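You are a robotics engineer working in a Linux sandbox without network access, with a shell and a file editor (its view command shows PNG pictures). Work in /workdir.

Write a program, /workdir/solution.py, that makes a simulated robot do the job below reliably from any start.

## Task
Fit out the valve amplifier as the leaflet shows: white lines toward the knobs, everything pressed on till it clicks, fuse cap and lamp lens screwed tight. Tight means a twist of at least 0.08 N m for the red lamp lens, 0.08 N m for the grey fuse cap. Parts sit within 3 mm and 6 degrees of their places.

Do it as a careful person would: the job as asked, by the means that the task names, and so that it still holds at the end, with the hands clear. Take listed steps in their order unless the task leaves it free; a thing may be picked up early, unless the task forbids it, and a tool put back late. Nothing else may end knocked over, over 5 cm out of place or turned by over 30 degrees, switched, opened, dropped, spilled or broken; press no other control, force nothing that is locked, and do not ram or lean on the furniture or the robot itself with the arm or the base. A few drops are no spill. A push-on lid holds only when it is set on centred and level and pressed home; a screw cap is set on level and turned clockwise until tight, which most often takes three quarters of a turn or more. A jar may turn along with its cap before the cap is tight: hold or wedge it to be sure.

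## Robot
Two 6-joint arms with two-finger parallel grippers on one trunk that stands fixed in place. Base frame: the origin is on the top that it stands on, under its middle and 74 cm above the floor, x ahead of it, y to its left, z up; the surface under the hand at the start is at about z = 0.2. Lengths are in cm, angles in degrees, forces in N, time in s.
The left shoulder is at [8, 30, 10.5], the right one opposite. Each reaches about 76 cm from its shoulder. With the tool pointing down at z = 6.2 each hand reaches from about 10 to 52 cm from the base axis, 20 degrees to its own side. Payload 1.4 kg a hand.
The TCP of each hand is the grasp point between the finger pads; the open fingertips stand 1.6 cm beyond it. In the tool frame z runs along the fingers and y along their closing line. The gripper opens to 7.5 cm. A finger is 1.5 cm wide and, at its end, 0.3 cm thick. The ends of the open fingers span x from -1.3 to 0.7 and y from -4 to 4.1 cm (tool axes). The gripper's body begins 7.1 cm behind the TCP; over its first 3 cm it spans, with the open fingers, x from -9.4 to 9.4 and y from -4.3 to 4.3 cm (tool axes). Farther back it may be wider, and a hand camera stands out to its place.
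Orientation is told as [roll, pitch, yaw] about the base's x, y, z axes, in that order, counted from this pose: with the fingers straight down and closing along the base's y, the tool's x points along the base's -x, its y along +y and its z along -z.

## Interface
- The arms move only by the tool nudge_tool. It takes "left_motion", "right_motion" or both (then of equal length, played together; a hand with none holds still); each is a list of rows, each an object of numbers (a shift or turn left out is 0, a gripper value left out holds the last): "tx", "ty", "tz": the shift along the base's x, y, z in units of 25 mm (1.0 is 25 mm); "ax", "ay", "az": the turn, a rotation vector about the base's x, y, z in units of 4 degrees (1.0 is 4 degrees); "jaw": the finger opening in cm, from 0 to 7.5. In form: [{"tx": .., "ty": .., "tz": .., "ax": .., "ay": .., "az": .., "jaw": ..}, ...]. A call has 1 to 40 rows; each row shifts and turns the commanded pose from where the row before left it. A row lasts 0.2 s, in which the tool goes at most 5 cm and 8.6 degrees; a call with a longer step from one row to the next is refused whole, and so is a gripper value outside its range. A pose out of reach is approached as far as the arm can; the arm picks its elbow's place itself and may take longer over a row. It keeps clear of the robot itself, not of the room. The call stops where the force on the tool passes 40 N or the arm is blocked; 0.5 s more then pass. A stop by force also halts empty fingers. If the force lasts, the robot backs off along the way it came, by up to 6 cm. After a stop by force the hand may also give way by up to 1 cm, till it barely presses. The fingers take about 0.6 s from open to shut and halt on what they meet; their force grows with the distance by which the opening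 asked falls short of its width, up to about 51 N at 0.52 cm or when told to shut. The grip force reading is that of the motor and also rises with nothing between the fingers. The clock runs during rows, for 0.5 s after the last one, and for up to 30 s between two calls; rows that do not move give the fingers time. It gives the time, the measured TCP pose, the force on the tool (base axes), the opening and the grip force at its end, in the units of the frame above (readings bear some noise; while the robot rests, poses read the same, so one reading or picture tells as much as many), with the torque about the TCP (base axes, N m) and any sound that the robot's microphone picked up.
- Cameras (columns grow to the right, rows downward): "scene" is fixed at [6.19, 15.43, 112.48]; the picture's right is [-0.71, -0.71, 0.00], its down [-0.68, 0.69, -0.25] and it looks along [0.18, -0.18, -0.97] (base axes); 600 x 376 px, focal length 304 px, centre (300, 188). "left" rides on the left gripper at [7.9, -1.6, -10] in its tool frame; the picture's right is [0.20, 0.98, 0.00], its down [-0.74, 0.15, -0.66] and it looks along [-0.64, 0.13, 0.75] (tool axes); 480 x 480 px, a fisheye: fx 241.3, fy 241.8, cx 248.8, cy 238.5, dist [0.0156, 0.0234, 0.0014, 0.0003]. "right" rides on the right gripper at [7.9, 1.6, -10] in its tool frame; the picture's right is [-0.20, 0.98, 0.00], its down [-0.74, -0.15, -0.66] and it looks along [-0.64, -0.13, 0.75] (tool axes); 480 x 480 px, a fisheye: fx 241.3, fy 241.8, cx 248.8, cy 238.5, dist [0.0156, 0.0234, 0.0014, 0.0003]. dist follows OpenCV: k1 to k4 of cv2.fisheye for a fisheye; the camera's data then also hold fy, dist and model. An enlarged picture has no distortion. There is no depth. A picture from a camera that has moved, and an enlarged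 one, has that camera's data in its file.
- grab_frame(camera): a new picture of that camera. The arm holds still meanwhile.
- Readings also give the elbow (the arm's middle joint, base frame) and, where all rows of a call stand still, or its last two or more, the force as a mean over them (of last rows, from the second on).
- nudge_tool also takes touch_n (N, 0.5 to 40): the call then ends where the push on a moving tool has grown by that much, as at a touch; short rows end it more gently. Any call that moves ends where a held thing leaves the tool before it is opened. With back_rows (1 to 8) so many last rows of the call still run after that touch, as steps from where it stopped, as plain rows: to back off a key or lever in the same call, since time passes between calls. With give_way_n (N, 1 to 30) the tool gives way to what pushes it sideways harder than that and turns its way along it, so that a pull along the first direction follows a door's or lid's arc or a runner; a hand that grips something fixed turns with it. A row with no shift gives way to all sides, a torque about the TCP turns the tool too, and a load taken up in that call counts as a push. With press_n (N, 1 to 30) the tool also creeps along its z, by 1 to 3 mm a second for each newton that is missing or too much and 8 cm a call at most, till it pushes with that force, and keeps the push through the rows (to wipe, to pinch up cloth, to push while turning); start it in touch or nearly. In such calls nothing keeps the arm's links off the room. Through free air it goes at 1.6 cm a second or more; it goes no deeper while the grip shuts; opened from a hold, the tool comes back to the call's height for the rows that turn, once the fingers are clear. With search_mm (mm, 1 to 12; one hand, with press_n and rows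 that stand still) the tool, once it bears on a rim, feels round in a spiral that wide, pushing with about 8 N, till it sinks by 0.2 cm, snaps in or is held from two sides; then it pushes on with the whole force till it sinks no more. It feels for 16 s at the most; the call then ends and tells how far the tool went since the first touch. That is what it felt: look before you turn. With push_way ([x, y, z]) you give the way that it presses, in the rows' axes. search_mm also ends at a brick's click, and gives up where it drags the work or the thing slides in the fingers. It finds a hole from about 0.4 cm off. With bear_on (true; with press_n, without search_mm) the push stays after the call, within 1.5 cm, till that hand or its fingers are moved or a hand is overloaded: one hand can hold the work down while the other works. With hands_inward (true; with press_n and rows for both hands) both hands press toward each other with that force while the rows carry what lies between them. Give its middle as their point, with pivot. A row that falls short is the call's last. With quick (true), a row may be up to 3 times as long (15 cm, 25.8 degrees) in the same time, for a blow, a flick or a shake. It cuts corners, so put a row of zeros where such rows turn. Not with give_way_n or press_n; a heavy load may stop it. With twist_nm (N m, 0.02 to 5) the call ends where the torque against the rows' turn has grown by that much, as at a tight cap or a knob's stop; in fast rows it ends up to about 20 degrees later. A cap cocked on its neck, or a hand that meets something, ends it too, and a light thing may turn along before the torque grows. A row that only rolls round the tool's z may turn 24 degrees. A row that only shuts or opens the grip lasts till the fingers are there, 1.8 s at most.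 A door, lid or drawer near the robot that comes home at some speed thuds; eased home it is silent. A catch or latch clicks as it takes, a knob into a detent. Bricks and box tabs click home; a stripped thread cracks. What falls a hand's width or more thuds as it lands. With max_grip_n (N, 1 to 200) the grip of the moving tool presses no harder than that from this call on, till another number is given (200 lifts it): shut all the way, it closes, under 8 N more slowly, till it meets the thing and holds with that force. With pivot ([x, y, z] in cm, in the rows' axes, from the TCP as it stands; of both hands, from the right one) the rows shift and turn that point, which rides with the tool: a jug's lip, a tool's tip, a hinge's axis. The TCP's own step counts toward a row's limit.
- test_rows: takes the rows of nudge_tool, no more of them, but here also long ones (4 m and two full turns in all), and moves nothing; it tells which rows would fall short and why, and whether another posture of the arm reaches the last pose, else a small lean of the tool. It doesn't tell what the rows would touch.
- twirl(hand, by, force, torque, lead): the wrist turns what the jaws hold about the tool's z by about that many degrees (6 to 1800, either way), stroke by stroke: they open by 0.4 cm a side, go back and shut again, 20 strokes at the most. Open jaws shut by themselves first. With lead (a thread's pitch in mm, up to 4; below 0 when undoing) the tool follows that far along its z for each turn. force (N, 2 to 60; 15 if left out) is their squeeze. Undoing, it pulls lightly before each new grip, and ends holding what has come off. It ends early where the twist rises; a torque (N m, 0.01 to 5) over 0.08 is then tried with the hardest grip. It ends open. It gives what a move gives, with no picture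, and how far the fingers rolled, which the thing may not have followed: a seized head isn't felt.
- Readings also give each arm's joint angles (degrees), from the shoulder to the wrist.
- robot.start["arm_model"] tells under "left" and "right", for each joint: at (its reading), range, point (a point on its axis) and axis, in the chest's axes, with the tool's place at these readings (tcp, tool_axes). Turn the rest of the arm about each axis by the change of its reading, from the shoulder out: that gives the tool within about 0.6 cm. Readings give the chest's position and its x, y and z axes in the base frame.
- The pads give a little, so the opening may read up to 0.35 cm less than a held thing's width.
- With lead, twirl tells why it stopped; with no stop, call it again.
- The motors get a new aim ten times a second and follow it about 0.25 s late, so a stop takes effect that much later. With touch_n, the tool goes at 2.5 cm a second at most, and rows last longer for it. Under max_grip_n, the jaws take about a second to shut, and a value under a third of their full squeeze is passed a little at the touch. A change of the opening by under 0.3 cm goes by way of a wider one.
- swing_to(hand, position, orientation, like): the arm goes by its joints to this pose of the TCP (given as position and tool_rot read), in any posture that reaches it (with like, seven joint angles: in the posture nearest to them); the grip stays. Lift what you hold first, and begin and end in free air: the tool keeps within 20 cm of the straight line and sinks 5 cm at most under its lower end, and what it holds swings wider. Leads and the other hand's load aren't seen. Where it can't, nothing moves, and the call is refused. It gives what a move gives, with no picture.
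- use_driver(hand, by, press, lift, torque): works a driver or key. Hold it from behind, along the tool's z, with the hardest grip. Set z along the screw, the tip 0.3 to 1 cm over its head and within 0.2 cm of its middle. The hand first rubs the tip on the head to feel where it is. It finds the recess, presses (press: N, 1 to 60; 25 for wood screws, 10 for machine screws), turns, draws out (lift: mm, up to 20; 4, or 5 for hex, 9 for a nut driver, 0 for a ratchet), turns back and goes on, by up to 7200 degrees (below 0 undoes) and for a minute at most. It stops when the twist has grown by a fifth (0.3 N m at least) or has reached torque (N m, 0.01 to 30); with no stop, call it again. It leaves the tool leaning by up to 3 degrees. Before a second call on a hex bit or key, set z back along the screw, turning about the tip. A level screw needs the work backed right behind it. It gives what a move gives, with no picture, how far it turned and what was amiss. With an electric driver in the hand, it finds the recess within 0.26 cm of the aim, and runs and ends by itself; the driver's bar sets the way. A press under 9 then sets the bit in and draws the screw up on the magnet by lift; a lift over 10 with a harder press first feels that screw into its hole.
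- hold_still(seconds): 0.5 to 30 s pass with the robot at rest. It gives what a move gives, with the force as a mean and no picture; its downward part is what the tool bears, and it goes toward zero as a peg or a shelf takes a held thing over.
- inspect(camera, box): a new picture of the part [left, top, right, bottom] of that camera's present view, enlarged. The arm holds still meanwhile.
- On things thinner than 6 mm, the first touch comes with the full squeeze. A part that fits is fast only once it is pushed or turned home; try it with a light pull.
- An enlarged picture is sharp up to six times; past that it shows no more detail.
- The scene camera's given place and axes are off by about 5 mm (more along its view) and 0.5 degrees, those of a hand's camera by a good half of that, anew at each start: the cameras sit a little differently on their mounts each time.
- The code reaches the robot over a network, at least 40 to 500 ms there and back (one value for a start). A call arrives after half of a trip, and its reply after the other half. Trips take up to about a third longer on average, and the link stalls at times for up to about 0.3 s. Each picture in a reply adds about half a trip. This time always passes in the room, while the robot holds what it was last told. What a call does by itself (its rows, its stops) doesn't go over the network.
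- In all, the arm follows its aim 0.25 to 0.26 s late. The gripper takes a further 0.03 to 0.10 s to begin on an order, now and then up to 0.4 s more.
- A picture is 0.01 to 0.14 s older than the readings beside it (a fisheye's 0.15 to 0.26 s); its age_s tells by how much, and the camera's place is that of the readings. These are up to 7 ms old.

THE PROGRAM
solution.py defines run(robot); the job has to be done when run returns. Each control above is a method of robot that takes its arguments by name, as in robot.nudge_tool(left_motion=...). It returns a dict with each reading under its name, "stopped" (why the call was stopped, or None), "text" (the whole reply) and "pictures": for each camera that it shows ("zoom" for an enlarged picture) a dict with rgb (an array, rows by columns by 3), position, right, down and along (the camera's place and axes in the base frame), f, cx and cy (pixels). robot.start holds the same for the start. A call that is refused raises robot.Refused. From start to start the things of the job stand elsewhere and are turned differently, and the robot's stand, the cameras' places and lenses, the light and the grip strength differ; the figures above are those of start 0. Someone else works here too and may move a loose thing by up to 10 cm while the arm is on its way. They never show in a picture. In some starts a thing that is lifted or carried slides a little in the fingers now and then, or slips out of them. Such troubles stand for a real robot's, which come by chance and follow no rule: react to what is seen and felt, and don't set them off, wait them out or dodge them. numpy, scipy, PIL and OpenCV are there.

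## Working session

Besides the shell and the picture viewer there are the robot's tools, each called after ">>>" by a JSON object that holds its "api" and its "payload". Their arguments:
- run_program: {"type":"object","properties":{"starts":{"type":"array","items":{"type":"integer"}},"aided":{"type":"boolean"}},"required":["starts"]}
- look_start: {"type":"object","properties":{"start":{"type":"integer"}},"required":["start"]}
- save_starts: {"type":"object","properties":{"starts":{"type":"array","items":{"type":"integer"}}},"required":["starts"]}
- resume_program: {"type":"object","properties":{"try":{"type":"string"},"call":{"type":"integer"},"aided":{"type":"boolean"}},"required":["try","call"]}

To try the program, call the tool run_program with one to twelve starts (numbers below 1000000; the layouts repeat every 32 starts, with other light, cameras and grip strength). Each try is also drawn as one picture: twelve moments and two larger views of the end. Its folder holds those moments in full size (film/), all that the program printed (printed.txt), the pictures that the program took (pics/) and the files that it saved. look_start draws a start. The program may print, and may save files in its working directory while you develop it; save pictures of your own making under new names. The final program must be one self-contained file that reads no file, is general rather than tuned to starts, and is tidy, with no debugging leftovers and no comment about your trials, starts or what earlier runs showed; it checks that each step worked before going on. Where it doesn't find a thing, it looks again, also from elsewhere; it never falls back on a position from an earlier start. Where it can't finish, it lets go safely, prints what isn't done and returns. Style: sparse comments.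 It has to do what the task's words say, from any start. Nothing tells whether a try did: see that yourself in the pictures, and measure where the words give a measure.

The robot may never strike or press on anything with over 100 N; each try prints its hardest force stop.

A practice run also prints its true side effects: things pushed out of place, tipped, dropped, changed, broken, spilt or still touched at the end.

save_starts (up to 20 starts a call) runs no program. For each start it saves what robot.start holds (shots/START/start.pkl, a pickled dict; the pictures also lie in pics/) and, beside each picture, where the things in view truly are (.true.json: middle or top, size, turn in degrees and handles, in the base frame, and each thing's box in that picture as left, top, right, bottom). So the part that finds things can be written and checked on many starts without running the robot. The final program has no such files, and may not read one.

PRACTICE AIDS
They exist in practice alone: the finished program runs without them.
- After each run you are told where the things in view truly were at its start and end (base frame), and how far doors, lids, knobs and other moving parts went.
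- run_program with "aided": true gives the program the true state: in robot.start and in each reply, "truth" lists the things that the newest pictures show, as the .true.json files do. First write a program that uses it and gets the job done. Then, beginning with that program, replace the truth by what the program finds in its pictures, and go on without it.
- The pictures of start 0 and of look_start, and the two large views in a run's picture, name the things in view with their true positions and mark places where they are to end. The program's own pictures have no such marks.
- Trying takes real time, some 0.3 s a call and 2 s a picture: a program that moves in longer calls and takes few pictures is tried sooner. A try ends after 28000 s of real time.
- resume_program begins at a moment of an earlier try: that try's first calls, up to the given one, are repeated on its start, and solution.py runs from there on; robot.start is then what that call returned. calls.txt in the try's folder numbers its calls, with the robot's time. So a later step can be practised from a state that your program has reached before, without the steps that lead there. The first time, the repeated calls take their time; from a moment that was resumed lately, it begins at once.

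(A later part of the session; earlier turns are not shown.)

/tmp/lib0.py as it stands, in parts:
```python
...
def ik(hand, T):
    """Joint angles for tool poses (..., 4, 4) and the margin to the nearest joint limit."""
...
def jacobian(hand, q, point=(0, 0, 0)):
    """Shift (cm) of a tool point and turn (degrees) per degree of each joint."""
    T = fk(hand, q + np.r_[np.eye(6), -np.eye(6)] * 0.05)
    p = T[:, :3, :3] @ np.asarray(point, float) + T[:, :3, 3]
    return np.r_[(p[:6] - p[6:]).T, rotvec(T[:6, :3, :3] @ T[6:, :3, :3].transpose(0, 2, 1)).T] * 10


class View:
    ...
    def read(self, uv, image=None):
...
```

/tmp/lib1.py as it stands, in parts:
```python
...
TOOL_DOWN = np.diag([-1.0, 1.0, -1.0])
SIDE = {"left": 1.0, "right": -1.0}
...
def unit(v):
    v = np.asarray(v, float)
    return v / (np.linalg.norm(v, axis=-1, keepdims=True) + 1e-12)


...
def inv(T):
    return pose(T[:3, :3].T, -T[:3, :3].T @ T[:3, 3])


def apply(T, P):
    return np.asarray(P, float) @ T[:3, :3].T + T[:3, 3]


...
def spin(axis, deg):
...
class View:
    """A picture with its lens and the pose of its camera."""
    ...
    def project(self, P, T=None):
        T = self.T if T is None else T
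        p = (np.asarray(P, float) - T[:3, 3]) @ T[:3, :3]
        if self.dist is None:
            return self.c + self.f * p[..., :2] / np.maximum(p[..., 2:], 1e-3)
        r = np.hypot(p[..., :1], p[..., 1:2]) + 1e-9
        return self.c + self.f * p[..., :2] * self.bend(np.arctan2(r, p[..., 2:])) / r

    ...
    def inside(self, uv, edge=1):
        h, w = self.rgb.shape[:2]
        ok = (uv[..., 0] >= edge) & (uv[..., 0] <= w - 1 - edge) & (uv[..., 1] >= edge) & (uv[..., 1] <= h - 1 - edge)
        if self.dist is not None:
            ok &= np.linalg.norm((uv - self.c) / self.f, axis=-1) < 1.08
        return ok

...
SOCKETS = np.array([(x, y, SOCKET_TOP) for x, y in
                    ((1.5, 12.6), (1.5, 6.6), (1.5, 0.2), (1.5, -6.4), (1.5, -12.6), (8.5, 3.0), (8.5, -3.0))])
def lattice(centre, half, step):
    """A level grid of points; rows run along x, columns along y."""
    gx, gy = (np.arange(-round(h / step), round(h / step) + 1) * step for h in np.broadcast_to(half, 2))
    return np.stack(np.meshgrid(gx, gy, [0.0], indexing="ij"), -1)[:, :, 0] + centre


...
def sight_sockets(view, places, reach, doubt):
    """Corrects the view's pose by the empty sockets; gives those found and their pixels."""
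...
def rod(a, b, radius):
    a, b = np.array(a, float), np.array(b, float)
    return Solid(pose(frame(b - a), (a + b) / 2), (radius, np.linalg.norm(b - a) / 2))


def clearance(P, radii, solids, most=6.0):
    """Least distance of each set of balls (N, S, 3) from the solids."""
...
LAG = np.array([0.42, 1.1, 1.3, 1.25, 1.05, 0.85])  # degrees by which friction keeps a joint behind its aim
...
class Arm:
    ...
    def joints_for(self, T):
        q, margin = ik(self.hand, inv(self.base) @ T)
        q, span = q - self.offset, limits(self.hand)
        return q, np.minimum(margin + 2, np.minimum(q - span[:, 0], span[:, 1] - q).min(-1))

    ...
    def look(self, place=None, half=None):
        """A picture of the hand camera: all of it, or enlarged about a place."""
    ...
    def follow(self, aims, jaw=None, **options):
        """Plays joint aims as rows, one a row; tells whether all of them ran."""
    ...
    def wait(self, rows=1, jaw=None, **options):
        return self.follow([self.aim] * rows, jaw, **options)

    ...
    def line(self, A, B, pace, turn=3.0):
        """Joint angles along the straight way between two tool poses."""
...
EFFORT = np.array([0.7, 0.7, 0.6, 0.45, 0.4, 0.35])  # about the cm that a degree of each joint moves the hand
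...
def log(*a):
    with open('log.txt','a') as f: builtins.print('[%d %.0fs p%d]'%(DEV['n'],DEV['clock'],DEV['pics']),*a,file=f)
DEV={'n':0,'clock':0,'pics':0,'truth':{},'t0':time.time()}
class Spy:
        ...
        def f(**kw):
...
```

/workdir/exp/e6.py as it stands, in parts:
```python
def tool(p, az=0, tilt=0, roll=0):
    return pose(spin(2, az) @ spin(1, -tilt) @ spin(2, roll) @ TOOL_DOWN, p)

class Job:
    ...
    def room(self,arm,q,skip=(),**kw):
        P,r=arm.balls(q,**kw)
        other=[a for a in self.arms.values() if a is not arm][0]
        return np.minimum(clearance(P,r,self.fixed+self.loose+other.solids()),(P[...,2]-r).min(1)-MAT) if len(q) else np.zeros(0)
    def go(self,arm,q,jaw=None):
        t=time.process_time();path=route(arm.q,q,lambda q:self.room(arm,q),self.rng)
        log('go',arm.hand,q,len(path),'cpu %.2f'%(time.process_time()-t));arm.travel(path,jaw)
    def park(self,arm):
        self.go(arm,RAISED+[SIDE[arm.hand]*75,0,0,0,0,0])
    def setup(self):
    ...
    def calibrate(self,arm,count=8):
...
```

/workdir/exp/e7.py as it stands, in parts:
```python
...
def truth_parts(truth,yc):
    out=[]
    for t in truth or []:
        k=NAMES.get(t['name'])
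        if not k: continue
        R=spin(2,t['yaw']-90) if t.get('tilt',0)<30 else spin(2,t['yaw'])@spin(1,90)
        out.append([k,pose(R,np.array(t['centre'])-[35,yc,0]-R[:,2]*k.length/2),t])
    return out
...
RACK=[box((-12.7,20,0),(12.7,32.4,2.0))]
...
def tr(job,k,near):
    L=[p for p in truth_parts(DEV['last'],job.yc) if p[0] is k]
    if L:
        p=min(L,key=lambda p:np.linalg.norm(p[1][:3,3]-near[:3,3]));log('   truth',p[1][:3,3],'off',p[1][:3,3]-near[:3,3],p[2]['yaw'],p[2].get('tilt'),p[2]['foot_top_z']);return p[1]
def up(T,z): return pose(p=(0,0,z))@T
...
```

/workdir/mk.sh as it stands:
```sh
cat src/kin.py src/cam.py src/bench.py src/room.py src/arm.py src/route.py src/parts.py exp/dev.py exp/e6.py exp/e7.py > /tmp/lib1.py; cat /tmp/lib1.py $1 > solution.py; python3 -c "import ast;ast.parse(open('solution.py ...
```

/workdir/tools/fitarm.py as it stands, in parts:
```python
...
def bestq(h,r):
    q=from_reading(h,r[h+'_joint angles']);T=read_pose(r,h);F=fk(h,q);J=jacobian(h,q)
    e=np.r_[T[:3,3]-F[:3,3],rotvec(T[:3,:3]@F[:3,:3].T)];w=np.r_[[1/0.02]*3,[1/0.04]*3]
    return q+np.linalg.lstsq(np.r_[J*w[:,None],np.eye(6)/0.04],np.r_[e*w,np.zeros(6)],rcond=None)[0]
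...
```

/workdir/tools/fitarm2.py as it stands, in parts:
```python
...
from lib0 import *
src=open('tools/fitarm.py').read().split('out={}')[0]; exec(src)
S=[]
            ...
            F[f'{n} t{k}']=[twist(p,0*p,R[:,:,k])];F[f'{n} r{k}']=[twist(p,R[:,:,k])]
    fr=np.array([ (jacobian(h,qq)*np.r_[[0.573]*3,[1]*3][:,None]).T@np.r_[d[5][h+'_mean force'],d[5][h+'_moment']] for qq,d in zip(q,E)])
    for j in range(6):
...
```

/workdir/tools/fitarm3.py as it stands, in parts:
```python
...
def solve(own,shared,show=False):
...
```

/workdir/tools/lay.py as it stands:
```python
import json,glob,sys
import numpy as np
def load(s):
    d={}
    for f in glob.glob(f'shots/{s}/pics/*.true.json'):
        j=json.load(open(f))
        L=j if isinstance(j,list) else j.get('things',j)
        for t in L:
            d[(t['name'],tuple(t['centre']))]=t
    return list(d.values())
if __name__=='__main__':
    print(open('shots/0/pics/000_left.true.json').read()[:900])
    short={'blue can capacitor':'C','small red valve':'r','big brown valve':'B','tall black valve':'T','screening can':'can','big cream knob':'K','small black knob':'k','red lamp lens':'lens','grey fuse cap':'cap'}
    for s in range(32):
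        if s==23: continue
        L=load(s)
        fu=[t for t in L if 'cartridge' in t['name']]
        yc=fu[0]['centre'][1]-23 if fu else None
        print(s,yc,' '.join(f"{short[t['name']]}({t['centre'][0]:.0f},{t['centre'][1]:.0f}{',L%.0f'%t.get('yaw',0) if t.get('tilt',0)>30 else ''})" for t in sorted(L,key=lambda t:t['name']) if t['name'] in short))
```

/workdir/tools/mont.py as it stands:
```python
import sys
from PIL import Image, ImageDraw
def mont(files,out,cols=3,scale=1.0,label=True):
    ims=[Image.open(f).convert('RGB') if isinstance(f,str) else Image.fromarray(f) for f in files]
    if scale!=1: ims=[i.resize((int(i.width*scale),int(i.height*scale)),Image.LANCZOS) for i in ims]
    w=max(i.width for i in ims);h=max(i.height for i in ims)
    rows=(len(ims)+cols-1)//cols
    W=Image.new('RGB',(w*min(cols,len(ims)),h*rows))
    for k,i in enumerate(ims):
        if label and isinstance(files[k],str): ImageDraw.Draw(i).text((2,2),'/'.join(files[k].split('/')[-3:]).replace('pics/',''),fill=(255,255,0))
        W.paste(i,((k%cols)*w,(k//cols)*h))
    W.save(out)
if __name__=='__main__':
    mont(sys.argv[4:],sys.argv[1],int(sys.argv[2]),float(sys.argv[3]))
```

```bash
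cd /workdir && grep -E "sight|error" runs/014_start8/log.txt | cut -c1-170; python3 tools/mont.py /tmp/m.png 4 0.9 $(ls runs/014_start8/pics/*zoom.png | tail -16)
```

```text
[10 16s p4]  sight 6 miss [-0.69  1.16 -0.11] [ 2.73  2.32 -2.04] lag [ 0.25  0.91  0.49 -1.81  0.91 -0.98]
[13 18s p5]  sight 7 miss [ 0.23 -0.13 -0.14] [ 0.22 -0.15 -0.37] lag [ 0.19  1.35 -1.34  1.65 -0.98 -1.27]
[16 23s p6]  sight 6 miss [-0.1   0.08 -0.02] [-0.62  0.39 -0.  ] lag [-0.2  -1.73  0.9   1.05  1.13  0.73]
[19 26s p7]  sight 7 miss [-0.02  0.02  0.17] [-0.26 -0.32 -0.14] lag [ 0.46 -0.7   0.75  0.88 -1.2   0.79]
[22 29s p8]  sight 7 miss [ 0.08 -0.11 -0.04] [-0.37 -0.22 -0.18] lag [ 0.26 -0.62  1.13 -1.79 -1.01  1.15]
[25 36s p9]  sight 6 miss [-0.07 -0.07 -0.05] [-0.05  0.16 -0.11] lag [-0.79 -0.26  0.68 -1.85  1.57 -0.75]
[28 38s p10]  sight 7 miss [0.02 0.   0.01] [-0.04 -0.01 -0.16] lag [-0.55 -0.41  1.34  1.6   1.14  1.23]
[31 41s p11]  sight 7 miss [ 0.16 -0.01 -0.03] [-0.01 -0.14 -0.06] lag [ 0.3   0.91 -0.39  0.45  1.26  0.84]
[31 41s p11] error [-0.48  0.52 -0.3  -0.26  1.63 -4.24 -0.29  0.09  0.13 -0.3   0.43  0.    0.05 -0.29 -0.22 -0.34 -0.82 -0.  ]
[35 50s p12]  sight 7 miss [-0.44  1.32 -1.15] [ 2.2   2.15 -0.83] lag [-0.33  1.02 -0.75  0.62 -1.04  0.89]
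[38 52s p13]  sight 6 miss [-0.14 -0.02 -0.13] [ 0.16  0.15 -0.38] lag [ 0.39 -1.4   0.99 -1.35 -1.4   0.69]
[41 55s p14]  sight 7 miss [-0.   -0.13  0.17] [-0.6  -0.35 -0.21] lag [ 0.2  -0.6   1.22  1.06 -1.07  1.25]
[44 58s p15]  sight 6 miss [0.06 0.21 0.01] [-0.12  0.36 -0.05] lag [-0.06  0.16 -0.82 -1.51  1.15  0.49]
[47 61s p16]  sight 5 miss [ 0.04 -0.05 -0.04] [0.06 0.09 0.03] lag [-0.57  0.66 -0.79  1.23  1.37 -0.56]
[50 64s p17]  sight 6 miss [ 0.02  0.05 -0.02] [ 0.29 -0.1  -0.08] lag [ 0.45  1.55 -2.2   2.24 -1.29 -0.74]
[53 70s p18]  sight 7 miss [0.13 0.15 0.07] [-0.26 -0.04 -0.01] lag [-0.63 -1.04  1.09  0.89 -1.13 -0.64]
[56 73s p19]  sight 6 miss [-0.03 -0.01 -0.05] [ 0.04  0.07 -0.08] lag [-0.65  0.61  1.37 -1.69  1.61  1.02]
[56 73s p19] error [ 0.03  0.26 -0.12  2.69  0.08 -0.93 -0.02  0.13 -0.04 -0.26  0.44 -0.01  1.19  0.21 -0.33  0.43 -0.42  0.  ]
```

View /tmp/m.png

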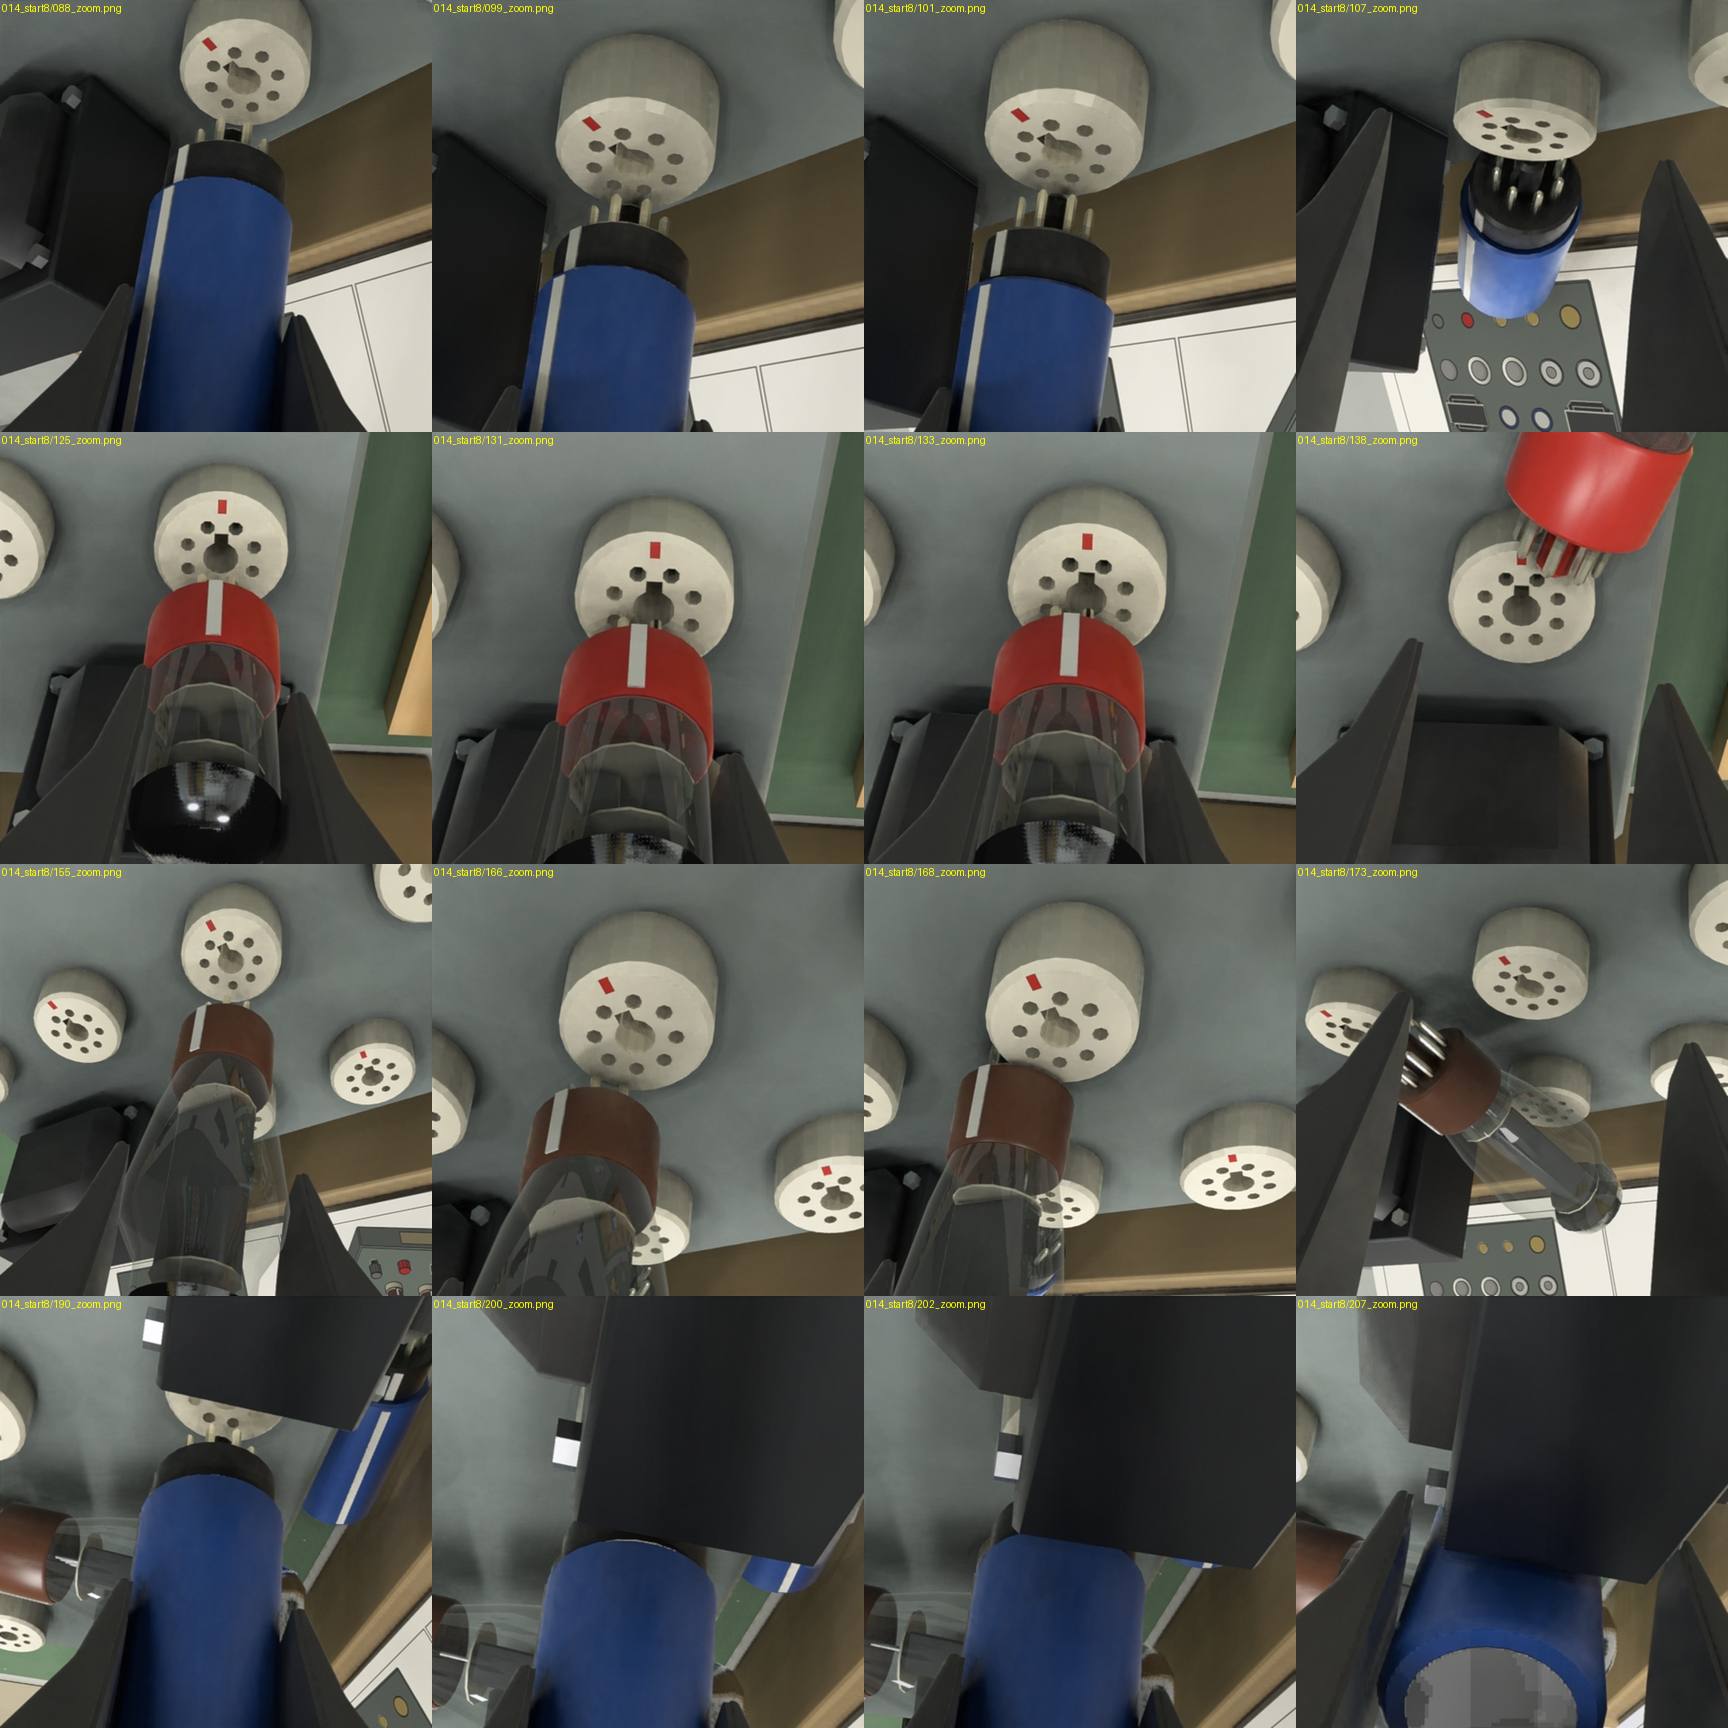

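```bash
cd /workdir && cat > /tmp/kp.py <<'EOF'
import sys,pickle; sys.path+=['/tmp','tools']
from lib0 import *
src=open('tools/fitarm.py').read().split('out={}')[0]; exec(src)
E=[d for d in D if not isinstance(d[3],dict)]
q=np.array([bestq(d[2],d[5]) for d in E]);e=np.radians(np.array([ik(d[2],d[3])[0] for d in E])-q)
ok=abs(e).max(1)<0.05
J=np.array([jacobian(d[2],qq)*np.r_[[0.573]*3,[1]*3][:,None] for qq,d in zip(q,E)])[ok];e=e[ok]
W=np.array([np.r_[d[5][d[2]+'_mean force'],d[5][d[2]+'_moment']] for d in E])[ok]
def model(x):
    tau=-e*x[:6];w=np.r_[1,1,1,[x[8]]*3]
    A=(J*w**2)@J.transpose(0,2,1)+np.diag(np.repeat(x[6:8]**2,3))
    return np.linalg.solve(A,((J*w**2)@tau[...,None]))[...,0]
for l in ((.01,.01),(.05,.05),(.01,1)):
    r=least_squares(lambda x:((model(x)-W)/W.std(0)).ravel(),[80,80,80,10,10,10,*l,1],loss='soft_l1',f_scale=.3)
    print(r.x.round(3).tolist(),(model(r.x)-W).std(0),W.std(0))
EOF
python3 /tmp/kp.py
```

```text
[84.48, 23.132, -27.566, -24.962, -29.267, -3.982, 16.873, 37.206, 0.013] [2.27 2.46 2.86 0.07 0.07 0.06] [2.27 2.46 2.86 0.07 0.07 0.06]
[12840.854, 2216.712, -10203.35, 31.033, 31.323, 31.103, 47501.202, 263.421, 91.06] [2.27 2.46 2.86 0.02 0.02 0.02] [2.27 2.46 2.86 0.07 0.07 0.06]
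[14.441, 11.681, 112.833, 59.349, 44.863, 43.265, -0.168, 1.94, 0.587] [1.19 1.2  1.01 0.03 0.03 0.04] [2.27 2.46 2.86 0.07 0.07 0.06]
```

```bash
cd /workdir && python3 - <<'EOF'
import sys,pickle; sys.path+=['/tmp','tools']
from lay import load
import numpy as np,cv2
YC={0:-7.5,1:-12.5,2:-2.5,3:-12.5,4:-12.5,5:2.5,6:-22.5,7:-2.5,8:-2.5,9:-22.5,10:2.5,11:-7.5,12:-2.5,13:-22.5,14:-12.5,15:-22.5,16:-2.5,17:-7.5,18:-2.5,19:-22.5,20:-2.5,21:-7.5,22:-32.5,24:2.5,25:-2.5,26:-12.5,27:-22.5,28:-7.5,29:-2.5,30:-12.5,31:-12.5}
open('tools/yc.py','w').write('YC='+repr(YC)+'\n')
im=np.full((800,1100,3),255,np.uint8)
px=lambda x,y:(int(550-y*10),int(400-x*10))
for a,b in (((-11.5,-16),(11.5,16)),((-12.7,20),(12.7,32.4)),((16,-22.7),(36,22.7)),((15.5,45),(36,55))): cv2.rectangle(im,px(*a),px(*b),(0,0,0))
col={'blue can capacitor':(255,0,0),'small red valve':(0,0,255),'big brown valve':(0,90,160),'tall black valve':(0,0,0),'screening can':(150,150,150),'big cream knob':(0,200,200),'small black knob':(0,120,0),'red lamp lens':(255,0,255),'grey fuse cap':(200,200,0)}
for s,yc in YC.items():
    for t in load(s):
        if t['name'] in col:
            c=np.array(t['centre'][:2])-[35,yc]
            if t.get('tilt',0)>30:
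                d=np.array([np.cos(np.radians(t['yaw'])),np.sin(np.radians(t['yaw']))])*max(t['size'])/2;cv2.line(im,px(*(c-d)),px(*(c+d)),col[t['name']],2)
                if abs(t['tilt']-90)>9 or t['centre'][2]>2.6: print(s,t['name'],t['tilt'],t['centre'][2],end='; ')
            else:
                cv2.circle(im,px(*c),int(t['size'][0]*5),col[t['name']],2)
                if t.get('tilt',0)>1 or t['foot_top_z'][0] not in (0,.2,.6): print('\nstand',s,t['name'],t['tilt'],t['foot_top_z'],c)
for yc in set(YC.values()):
    for s in (30,-30): cv2.drawMarker(im,px(-29,s-yc),(0,0,0))
cv2.imwrite('/tmp/m.png',im)
EOF
```

```text
stand 0 red lamp lens 5 [0.0, 2.1] [-15.7  -8.6]
1 blue can capacitor 66 2.7; 1 small red valve 63 2.6; 
stand 2 grey fuse cap 5 [0.0, 2.5] [-15.7  -9. ]

stand 2 small black knob 5 [0.0, 2.2] [ 16.3 -32.5]

stand 5 red lamp lens 0 [0.1, 2.1] [ -0.4 -34.5]

stand 7 blue can capacitor 13 [-0.1, 9.4] [-2.8 18.2]

stand 14 screening can 3 [0.0, 8.7] [-16.  -12.2]
15 small red valve 65 2.5; 
stand 17 screening can 3 [0.0, 8.7] [ 16.4 -27. ]

stand 17 grey fuse cap 0 [0.1, 2.5] [ 14.6 -34.2]

stand 17 red lamp lens 5 [0.0, 2.1] [-15.8 -27.2]

stand 19 small black knob 6 [0.0, 2.3] [ 15.5 -34.7]

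stand 20 tall black valve 14 [-0.1, 10.4] [-3.3 18. ]

stand 25 screening can 2 [0.0, 8.7] [-17.  -17.4]

stand 27 big cream knob 5 [0.0, 2.3] [-15.8 -34.6]

stand 30 grey fuse cap 7 [0.0, 2.6] [ -1.4 -35.6]

stand 31 small red valve 5 [1.0, 9.1] [-28.2  33.5]
```

View /tmp/m.png

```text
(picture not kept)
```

```bash
cd /workdir && cat >> exp/e7.py <<'EOF'

def vantage(job,arm,place,dist,want=None,weight=3.0,hide=None,N=3000):
    rng=job.rng;to=apply(inv(arm.base),place)-(6,30*SIDE[arm.hand],0)
    R=arm.base[:3,:3]@spin(2,math.degrees(math.atan2(to[1],to[0]))+rng.normal(0,35,N))@spin(1,-rng.uniform(-15,70,N))@spin(0,rng.normal(0,20,N))@spin(2,rng.uniform(-115,115,N))@TOOL_DOWN
    d=unit(np.c_[rng.uniform(-0.22,0.05,N),rng.uniform(-.15,.25,N)*SIDE[arm.hand],np.ones(N)])
    ray=np.einsum('nij,nj->ni',R,d);far=dist*rng.uniform(.9,1.5,N)
    eye=place-ray*far[:,None]
    T=np.zeros((N,4,4));T[:,3,3]=1;T[:,:3,:3]=R;T[:,:3,3]=eye-R@arm.mount[:3,3]
    q,m=arm.joints_for(T)
    cost=weight*want(-ray)+far/dist+np.linalg.norm((q-arm.q)*EFFORT,axis=1)/100+100*(m<5)
    order=np.argsort(cost)[:900];order=order[cost[order]<50]
    for k in range(0,len(order),100):
        i=order[k:k+100];ok=job.room(arm,q[i])>2.5
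        if hide is not None:
            pts=place+(eye[i,None]-place)*np.linspace(.12,1,24)[:,None];ok&=clearance(pts,np.full(24,1.),hide)>0
        if ok.any(): i=i[ok][0];return q[i],cost[i],-ray[i]
def pack(v):
    d=dict(v.__dict__);d['rgb']=cv2.imencode('.png',v.rgb)[1].tobytes();return d
def unpack(d):
    v=View.__new__(View);v.__dict__.update(d)
    if isinstance(v.rgb,bytes): v.rgb=cv2.imdecode(np.frombuffer(v.rgb,np.uint8),1)
    return v
def survey(job):
    out=[];s=job.scene;h,w=s.rgb.shape[:2]
    qs=lambda:{h:a.q.copy() for h,a in job.arms.items()}
    G=lattice(np.array([0,0,2.]),(33,46),2).reshape(-1,3);G=G[~((G[:,0]>16)&(abs(G[:,1])<22))];uv=s.project(G);uv=uv[s.inside(uv)]
    n=4 if s.f[0]<380 else 3
    for i in range(n):
        for j in range(n):
            b=np.clip(np.array([i*w/n-6,j*h/n-6,(i+1)*w/n+6,(j+1)*h/n+6]),0,[w,h,w,h])
            if ((uv>b[:2]+6)&(uv<b[2:]-6)).all(1).sum()>4:
                out.append(('scene',pack(View(job.robot.inspect(camera='scene',box=[float(x) for x in b])['pictures']['zoom'],s.T)),qs(),DEV['last']))
    st=[(-21,-7),(-21,-30),(0,-31),(20,-31),(13.5,-4),(-21,14),(-21,36),(0,31),(20,33)]
    for h in ('right','left'):
        arm=job.arms[h];job.calibrate(arm)
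        for p in st:
            p=np.array([*p,2.]);
            if (apply(inv(arm.stand),p)[1]>0)!=(h=='left'): continue
            o=vantage(job,arm,p,32,lambda d:np.arccos(d[:,2]))
            log('station',p,o)
            if o is None: continue
            job.go(arm,o[0]);arm.wait();out.append((h,pack(arm.look(p,15)),qs(),DEV['last']))
        job.park(arm)
    return out
EOF
cat > exp/r8.py <<'EOF'

def run(robot):
    robot=Spy(robot);job=Job(robot);job.setup()
    job.yc=round((inv(job.arms['left'].stand)[1,3]-2.5)/5)*5+2.5
    S=survey(job);truth={}
    for L in [robot.start['truth']]+[s[3] for s in S]:
        for t in L: truth[t['name'],tuple(t['centre'])]=t
    truth=list(truth.values());job.parts=truth_parts(truth,job.yc);log(len(job.parts),'parts')
    job.loose=RACK+[rod(apply(T,(0,0,k.length/2))*[1,1,0],apply(T,(0,0,k.length/2))*[1,1,0]+[0,0,t['foot_top_z'][1]],k.radius+1 if T[2,2]>.9 else k.length/2+1) for k,T,t in job.parts]
    C=[]
    for h in ('left','right'):
        arm=job.arms[h]
        todo=[(t['name'],apply(T,(0,0,k.length/2)),k.length/2+1.8,t) for k,T,t in job.parts]
        if job.yc in (-7.5,): todo+=[('fix',np.array([-6.4,y,7.5]),2.,None) for y in (11.8,5.6,0,-6.2,-12.2)]*2+[('rack',np.array([0,26,2.]),12,None)]
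        todo=[t for t in todo if (t[1][1]+job.yc>0)==(h=='left')]
        todo.sort(key=lambda t:-SIDE[h]*math.atan2(t[1][1]+job.yc-30*SIDE[h],t[1][0]+29))
        for name,p,half,t in todo:
            first=None
            for n in range(2):
                el=job.rng.uniform(.6,.9) if name=='fix' else .8 if t is None or t.get('tilt',0)<30 else .95
                o=vantage(job,arm,p,20,(lambda d:abs(d[:,2]-el)) if first is None else (lambda d:abs(d@first-.55)+np.maximum(0,.6-d[:,2])*2),hide=job.fixed if name!='fix' else None)
                if o is None: log('no vantage',name,p);break
                first=o[2]
                try: job.go(arm,o[0])
                except Snag as e: log(e);continue
                arm.wait();C.append((name,p,t,h,pack(arm.look(p,half)),{h:a.q.copy() for h,a in job.arms.items()}))
        job.park(arm)
    pickle.dump(dict(yc=job.yc,truth=truth,survey=S,close=C,arms={h:{k:v for k,v in a.__dict__.items() if k not in('lens','reply','robot')} for h,a in job.arms.items()}),open('data.pkl','wb'))
    if job.yc==-12.5:
        arm=job.arms['right'];L=[]
        job.go(arm,arm.joints_for(tool([0,0,15],25,30))[0])
        def rec(tag,pic):
            arm.wait();v=None
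            if pic:
                v=arm.look();T=v.T;v=(T,v.T if sight_sockets(v,SOCKETS,1,(1,2)) and 0 else v.T)
            L.append((tag,arm.aim.copy(),arm.q.copy(),v))
        for js in ((3,4),(2,5),(0,1)):
            for s in (1,-1):
                arm.follow([arm.q+0.0]);m=np.zeros(6);m[list(js)]=s
                for k in range(14):
                    rest=np.where(m!=0,arm.q+m*LAG*.45,arm.aim)
                    arm.follow([rest+m*LAG*(0.4+0.11*k),rest]);rec((js,s,k),js!=(2,5))
        pickle.dump(L,open('servo.pkl','wb'))
EOF
sh mk.sh exp/r8.py
```

```text
(no output)
```

>>> {"api": "run_program", "payload": {"starts": [1,17,20,13], "aided": true}}

```text
start 1: the program ran to its end; ended at 413 s after 406 calls; force stops 0; side effects: none; picture: runs/015_start1/film.png
truly, at the start (base frame, cm): blue can capacitor middle [45.7, 22.5, 2.7], turned -3.0 degrees; blue can capacitor middle [58.0, 14.1, 1.7], turned 126.0 degrees; small red valve middle [37.9, 21.7, 2.6], turned 15.0 degrees; small red valve middle [16.4, -8.3, 3.9], turned 59.0 degrees; screening can middle [33.6, -34.2, 4.4], turned -171.0 degrees; screening can middle [52.8, -51.7, 4.3], turned 138.0 degrees; big brown valve middle [51.9, 18.9, 2.0], turned -179.0 degrees; big brown valve middle [38.2, 10.5, 6.4], turned -99.0 degrees; tall black valve middle [23.5, 24.8, 1.8], turned 82.0 degrees; grey fuse cap middle [49.9, -41.1, 1.3], turned -60.0 degrees; red lamp lens middle [24.0, -43.5, 1.1], turned 118.0 degrees; big cream knob middle [34.8, -51.8, 1.2], turned 27.0 degrees; small black knob middle [28.0, -37.8, 1.2], turned -15.0 degrees; small black knob middle [44.6, -41.2, 1.2], turned 111.0 degrees; black test lead middle [20.1, -54.5, 0.4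]; clamp bridge middle [39.0, 34.5, 0.6], turned -93.0 degrees
truly, at the end (base frame, cm): white cartridge fuse middle [25.4, 10.5, 1.8], turned 90.0 degrees; blue can capacitor middle [45.7, 22.5, 2.7], turned -3.0 degrees; blue can capacitor middle [58.0, 14.1, 1.7], turned 126.0 degrees; small red valve middle [37.9, 21.7, 2.6], turned 15.0 degrees; small red valve middle [16.4, -8.3, 3.9], turned 59.0 degrees; screening can middle [33.6, -34.2, 4.4], turned -171.0 degrees; screening can middle [52.8, -51.7, 4.3], turned 138.0 degrees; big brown valve middle [51.9, 18.9, 2.0], turned -179.0 degrees; big brown valve middle [38.2, 10.5, 6.4], turned -99.0 degrees; tall black valve middle [23.5, 24.8, 1.8], turned 82.0 degrees; grey fuse cap middle [49.9, -41.1, 1.3], turned -60.0 degrees; red lamp lens middle [24.0, -43.5, 1.1], turned 118.0 degrees; big cream knob middle [34.8, -51.8, 1.2], turned 27.0 degrees; small black knob middle [28.0, -37.8, 1.2], turned -15.0 degrees; small black knob middle [44.6, -41.2, 1.2], turned 111.0 degrees; amplifier chassis middle [35.0, -12.5, 6.6], turned -90.0 degrees

start 17: the program ran to its end; ended at 302 s after 241 calls; force stops 0; side effects: none; picture: runs/015_start17/film.png
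truly, at the start (base frame, cm): white cartridge fuse middle [25.4, 15.5, 1.8], turned 90.0 degrees; blue can capacitor middle [46.6, 30.6, 1.9], turned 35.0 degrees; blue can capacitor middle [16.6, 20.5, 4.5], turned 63.0 degrees; small red valve middle [31.8, 30.5, 4.1], turned 120.0 degrees; small red valve middle [14.2, -5.4, 3.9], turned -78.0 degrees; screening can middle [22.4, -43.3, 4.4], turned 85.0 degrees; screening can middle [51.4, -34.5, 4.4], turned 91.0 degrees; big brown valve middle [44.7, 22.0, 6.4], turned -80.0 degrees; big brown valve middle [12.9, 9.3, 2.0], turned 48.0 degrees; tall black valve middle [44.6, 15.5, 5.6], turned -106.0 degrees; grey fuse cap middle [49.6, -41.7, 1.3], turned 110.0 degrees; red lamp lens middle [19.2, -34.7, 1.0], turned -36.0 degrees; big cream knob middle [30.0, -36.6, 1.2], turned -109.0 degrees; small black knob middle [32.3, -29.0, 1.2], turned -71.0 degrees; small black knob middle [15.4, -13.2, 1.0], turned 122.0 degrees; clamp bridge middle [38.9, 38.3, 0.6], turned -99.0 degrees
truly, at the end (base frame, cm): white cartridge fuse middle [25.4, 15.5, 1.8], turned 90.0 degrees; blue can capacitor middle [46.6, 30.6, 1.9], turned 35.0 degrees; blue can capacitor middle [16.6, 20.5, 4.5], turned 63.0 degrees; small red valve middle [31.8, 30.5, 4.1], turned 120.0 degrees; small red valve middle [14.2, -5.4, 3.9], turned -78.0 degrees; screening can middle [22.4, -43.3, 4.4], turned 85.0 degrees; screening can middle [51.4, -34.5, 4.4], turned 91.0 degrees; big brown valve middle [44.7, 22.0, 6.4], turned -80.0 degrees; big brown valve middle [12.9, 9.3, 2.0], turned 48.0 degrees; tall black valve middle [44.6, 15.5, 5.6], turned -106.0 degrees; grey fuse cap middle [49.6, -41.7, 1.3], turned 110.0 degrees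; red lamp lens middle [19.2, -34.7, 1.0], turned -36.0 degrees; big cream knob middle [30.0, -36.6, 1.2], turned -109.0 degrees; small black knob middle [32.3, -29.0, 1.2], turned -71.0 degrees; small black knob middle [15.4, -13.2, 1.0], turned 122.0 degrees; blue plug middle [10.7, -54.7, 0.8], turned 90.0 degrees

start 20: the program ran to its end; ended at 291 s after 178 calls; force stops 0; side effects: none; picture: runs/015_start20/film.png
truly, at the start (base frame, cm): white cartridge fuse middle [25.4, 20.5, 1.8], turned 90.0 degrees; blue can capacitor middle [21.9, 32.4, 4.5], turned 155.0 degrees; blue can capacitor middle [11.1, 12.1, 1.7], turned -158.0 degrees; small red valve middle [18.6, 6.5, 3.9], turned -82.0 degrees; small red valve middle [17.4, 12.7, 3.9], turned -122.0 degrees; screening can middle [42.9, -24.3, 4.4], turned 112.0 degrees; screening can middle [29.3, -23.5, 4.4], turned 107.0 degrees; big brown valve middle [54.9, 26.7, 2.0], turned 141.0 degrees; big brown valve middle [38.2, 20.5, 6.4], turned -99.0 degrees; tall black valve middle [31.7, 15.5, 5.2], turned 92.0 degrees; grey fuse cap middle [13.9, -1.5, 1.2], turned 118.0 degrees; big cream knob middle [37.1, -23.4, 1.2], turned 86.0 degrees; small black knob middle [44.0, -41.7, 1.0], turned -92.0 degrees; small black knob middle [52.8, -30.2, 1.0], turned -174.0 degrees; white disc clamp middle [32.0, 42.0, 1.0], turned 90.0 degrees; clamp bridge middle [39.0, 44.5, 0.6], turned -93.0 degrees
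truly, at the end (base frame, cm): white cartridge fuse middle [25.4, 20.5, 1.8], turned 90.0 degrees; blue can capacitor middle [21.9, 32.4, 4.5], turned 155.0 degrees; blue can capacitor middle [11.1, 12.1, 1.7], turned -158.0 degrees; small red valve middle [18.6, 6.5, 3.9], turned -82.0 degrees; small red valve middle [17.4, 12.7, 3.9], turned -122.0 degrees; screening can middle [42.9, -24.3, 4.4], turned 112.0 degrees; screening can middle [29.3, -23.5, 4.4], turned 107.0 degrees; big brown valve middle [54.9, 26.7, 2.0], turned 141.0 degrees; big brown valve middle [38.2, 20.5, 6.4], turned -99.0 degrees; tall black valve middle [31.7, 15.5, 5.2], turned 92.0 degrees; grey fuse cap middle [13.9, -1.5, 1.2], turned 118.0 degrees; red lamp lens middle [49.4, -13.3, 1.1], turned 97.0 degrees; big cream knob middle [37.1, -23.4, 1.2], turned 86.0 degrees; small black knob middle [44.0, -41.7, 1.0], turned -92.0 degrees; small black knob middle [52.8, -30.2, 1.0], turned -174.0 degrees; green plug middle [10.7, -60.3, 0.8], turned 90.0 degrees

start 13: the program crashed; ended at 7 s after 4 calls; force stops 0; side effects: none; picture: runs/015_start13/film.png
truly, at the start (base frame, cm): blue can capacitor middle [11.7, 8.1, 4.5], turned 120.0 degrees; blue can capacitor middle [31.8, 0.5, 5.0], turned -72.0 degrees; small red valve middle [42.7, 14.1, 1.6], turned 165.0 degrees; small red valve middle [38.0, 15.3, 1.7], turned -159.0 degrees; screening can middle [35.3, -63.2, 4.4], turned 175.0 degrees; screening can middle [40.5, -42.3, 4.4], turned 77.0 degrees; big brown valve middle [50.4, 14.6, 2.0], turned -71.0 degrees; big brown valve middle [54.5, 3.7, 2.0], turned -105.0 degrees; tall black valve middle [44.6, 0.5, 5.6], turned -106.0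 degrees; grey fuse cap middle [38.4, -50.6, 1.3], turned -46.0 degrees; red lamp lens middle [26.7, -48.7, 1.1], turned 112.0 degrees; big cream knob middle [17.5, -37.1, 1.0], turned 107.0 degrees; small black knob middle [49.8, -60.0, 1.0], turned 103.0 degrees; small black knob middle [18.3, -51.4, 1.0], turned 176.0 degrees; clamp bridge middle [38.0, 25.9, 0.6], turned -89.0 degrees; front bezel middle [46.0, 24.5, 1.6], turned -88.0 degrees
truly, at the end (base frame, cm): blue can capacitor middle [11.7, 8.1, 4.5], turned 120.0 degrees; blue can capacitor middle [31.8, 0.5, 5.0], turned -72.0 degrees; small red valve middle [42.7, 14.1, 1.6], turned 165.0 degrees; small red valve middle [38.0, 15.3, 1.7], turned -159.0 degrees; screening can middle [35.3, -63.2, 4.4], turned 175.0 degrees; screening can middle [40.5, -42.3, 4.4], turned 77.0 degrees; big brown valve middle [50.4, 14.6, 2.0], turned -71.0 degrees; big brown valve middle [54.5, 3.7, 2.0], turned -105.0 degrees; tall black valve middle [44.6, 0.5, 5.6], turned -106.0 degrees; grey fuse cap middle [38.4, -50.6, 1.3], turned -46.0 degrees; red lamp lens middle [26.7, -48.7, 1.1], turned 112.0 degrees; big cream knob middle [17.5, -37.1, 1.0], turned 107.0 degrees; small black knob middle [49.8, -60.0, 1.0], turned 103.0 degrees; small black knob middle [18.3, -51.4, 1.0], turned 176.0 degrees; black test lead middle [20.1, -64.5, 0.4]; black plug middle [10.7, -62.7, 0.8], turned 90.0 degrees
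Traceback (most recent call last):
  File "solution.py", line 854, in run
    robot=Spy(robot);job=Job(robot);job.setup()
                                    ~~~~~~~~~^^
  File "solution.py", line 686, in setup
    arm.travel([arm.q,q,RAISED,RAISED+[SIDE[arm.hand]*75,0,0,0,0,0]])
    ~~~~~~~~~~^^^^^^^^^^^^^^^^^^^^^^^^^^^^^^^^^^^^^^^^^^^^^^^^^^^^^^^
  File "solution.py", line 511, in travel
    if not self.follow(self.spaced([self.aim] + list(path[1:-1]) + [end], 4.2, 8.2), jaw):
           ~~~~~~~~~~~^^^^^^^^^^^^^^^^^^^^^^^^^^^^^^^^^^^^^^^^^^^^^^^^^^^^^^^^^^^^^^^^^^^
  File "solution.py", line 471, in follow
    reply = self.note(self.robot.nudge_tool(**{self.hand + "_motion": rows}, **options))
                      ~~~~~~~~~~~~~~~~~~~~~^^^^^^^^^^^^^^^^^^^^^^^^^^^^^^^^^^^^^^^^^^^^
  File "solution.py", line 646, in f
    try: r=getattr(self.r,k)(**kw)
           ~~~~~~~~~~~~~~~~~^^^^^^
Refused: row 4 steps farther than a row can; nothing moved
```

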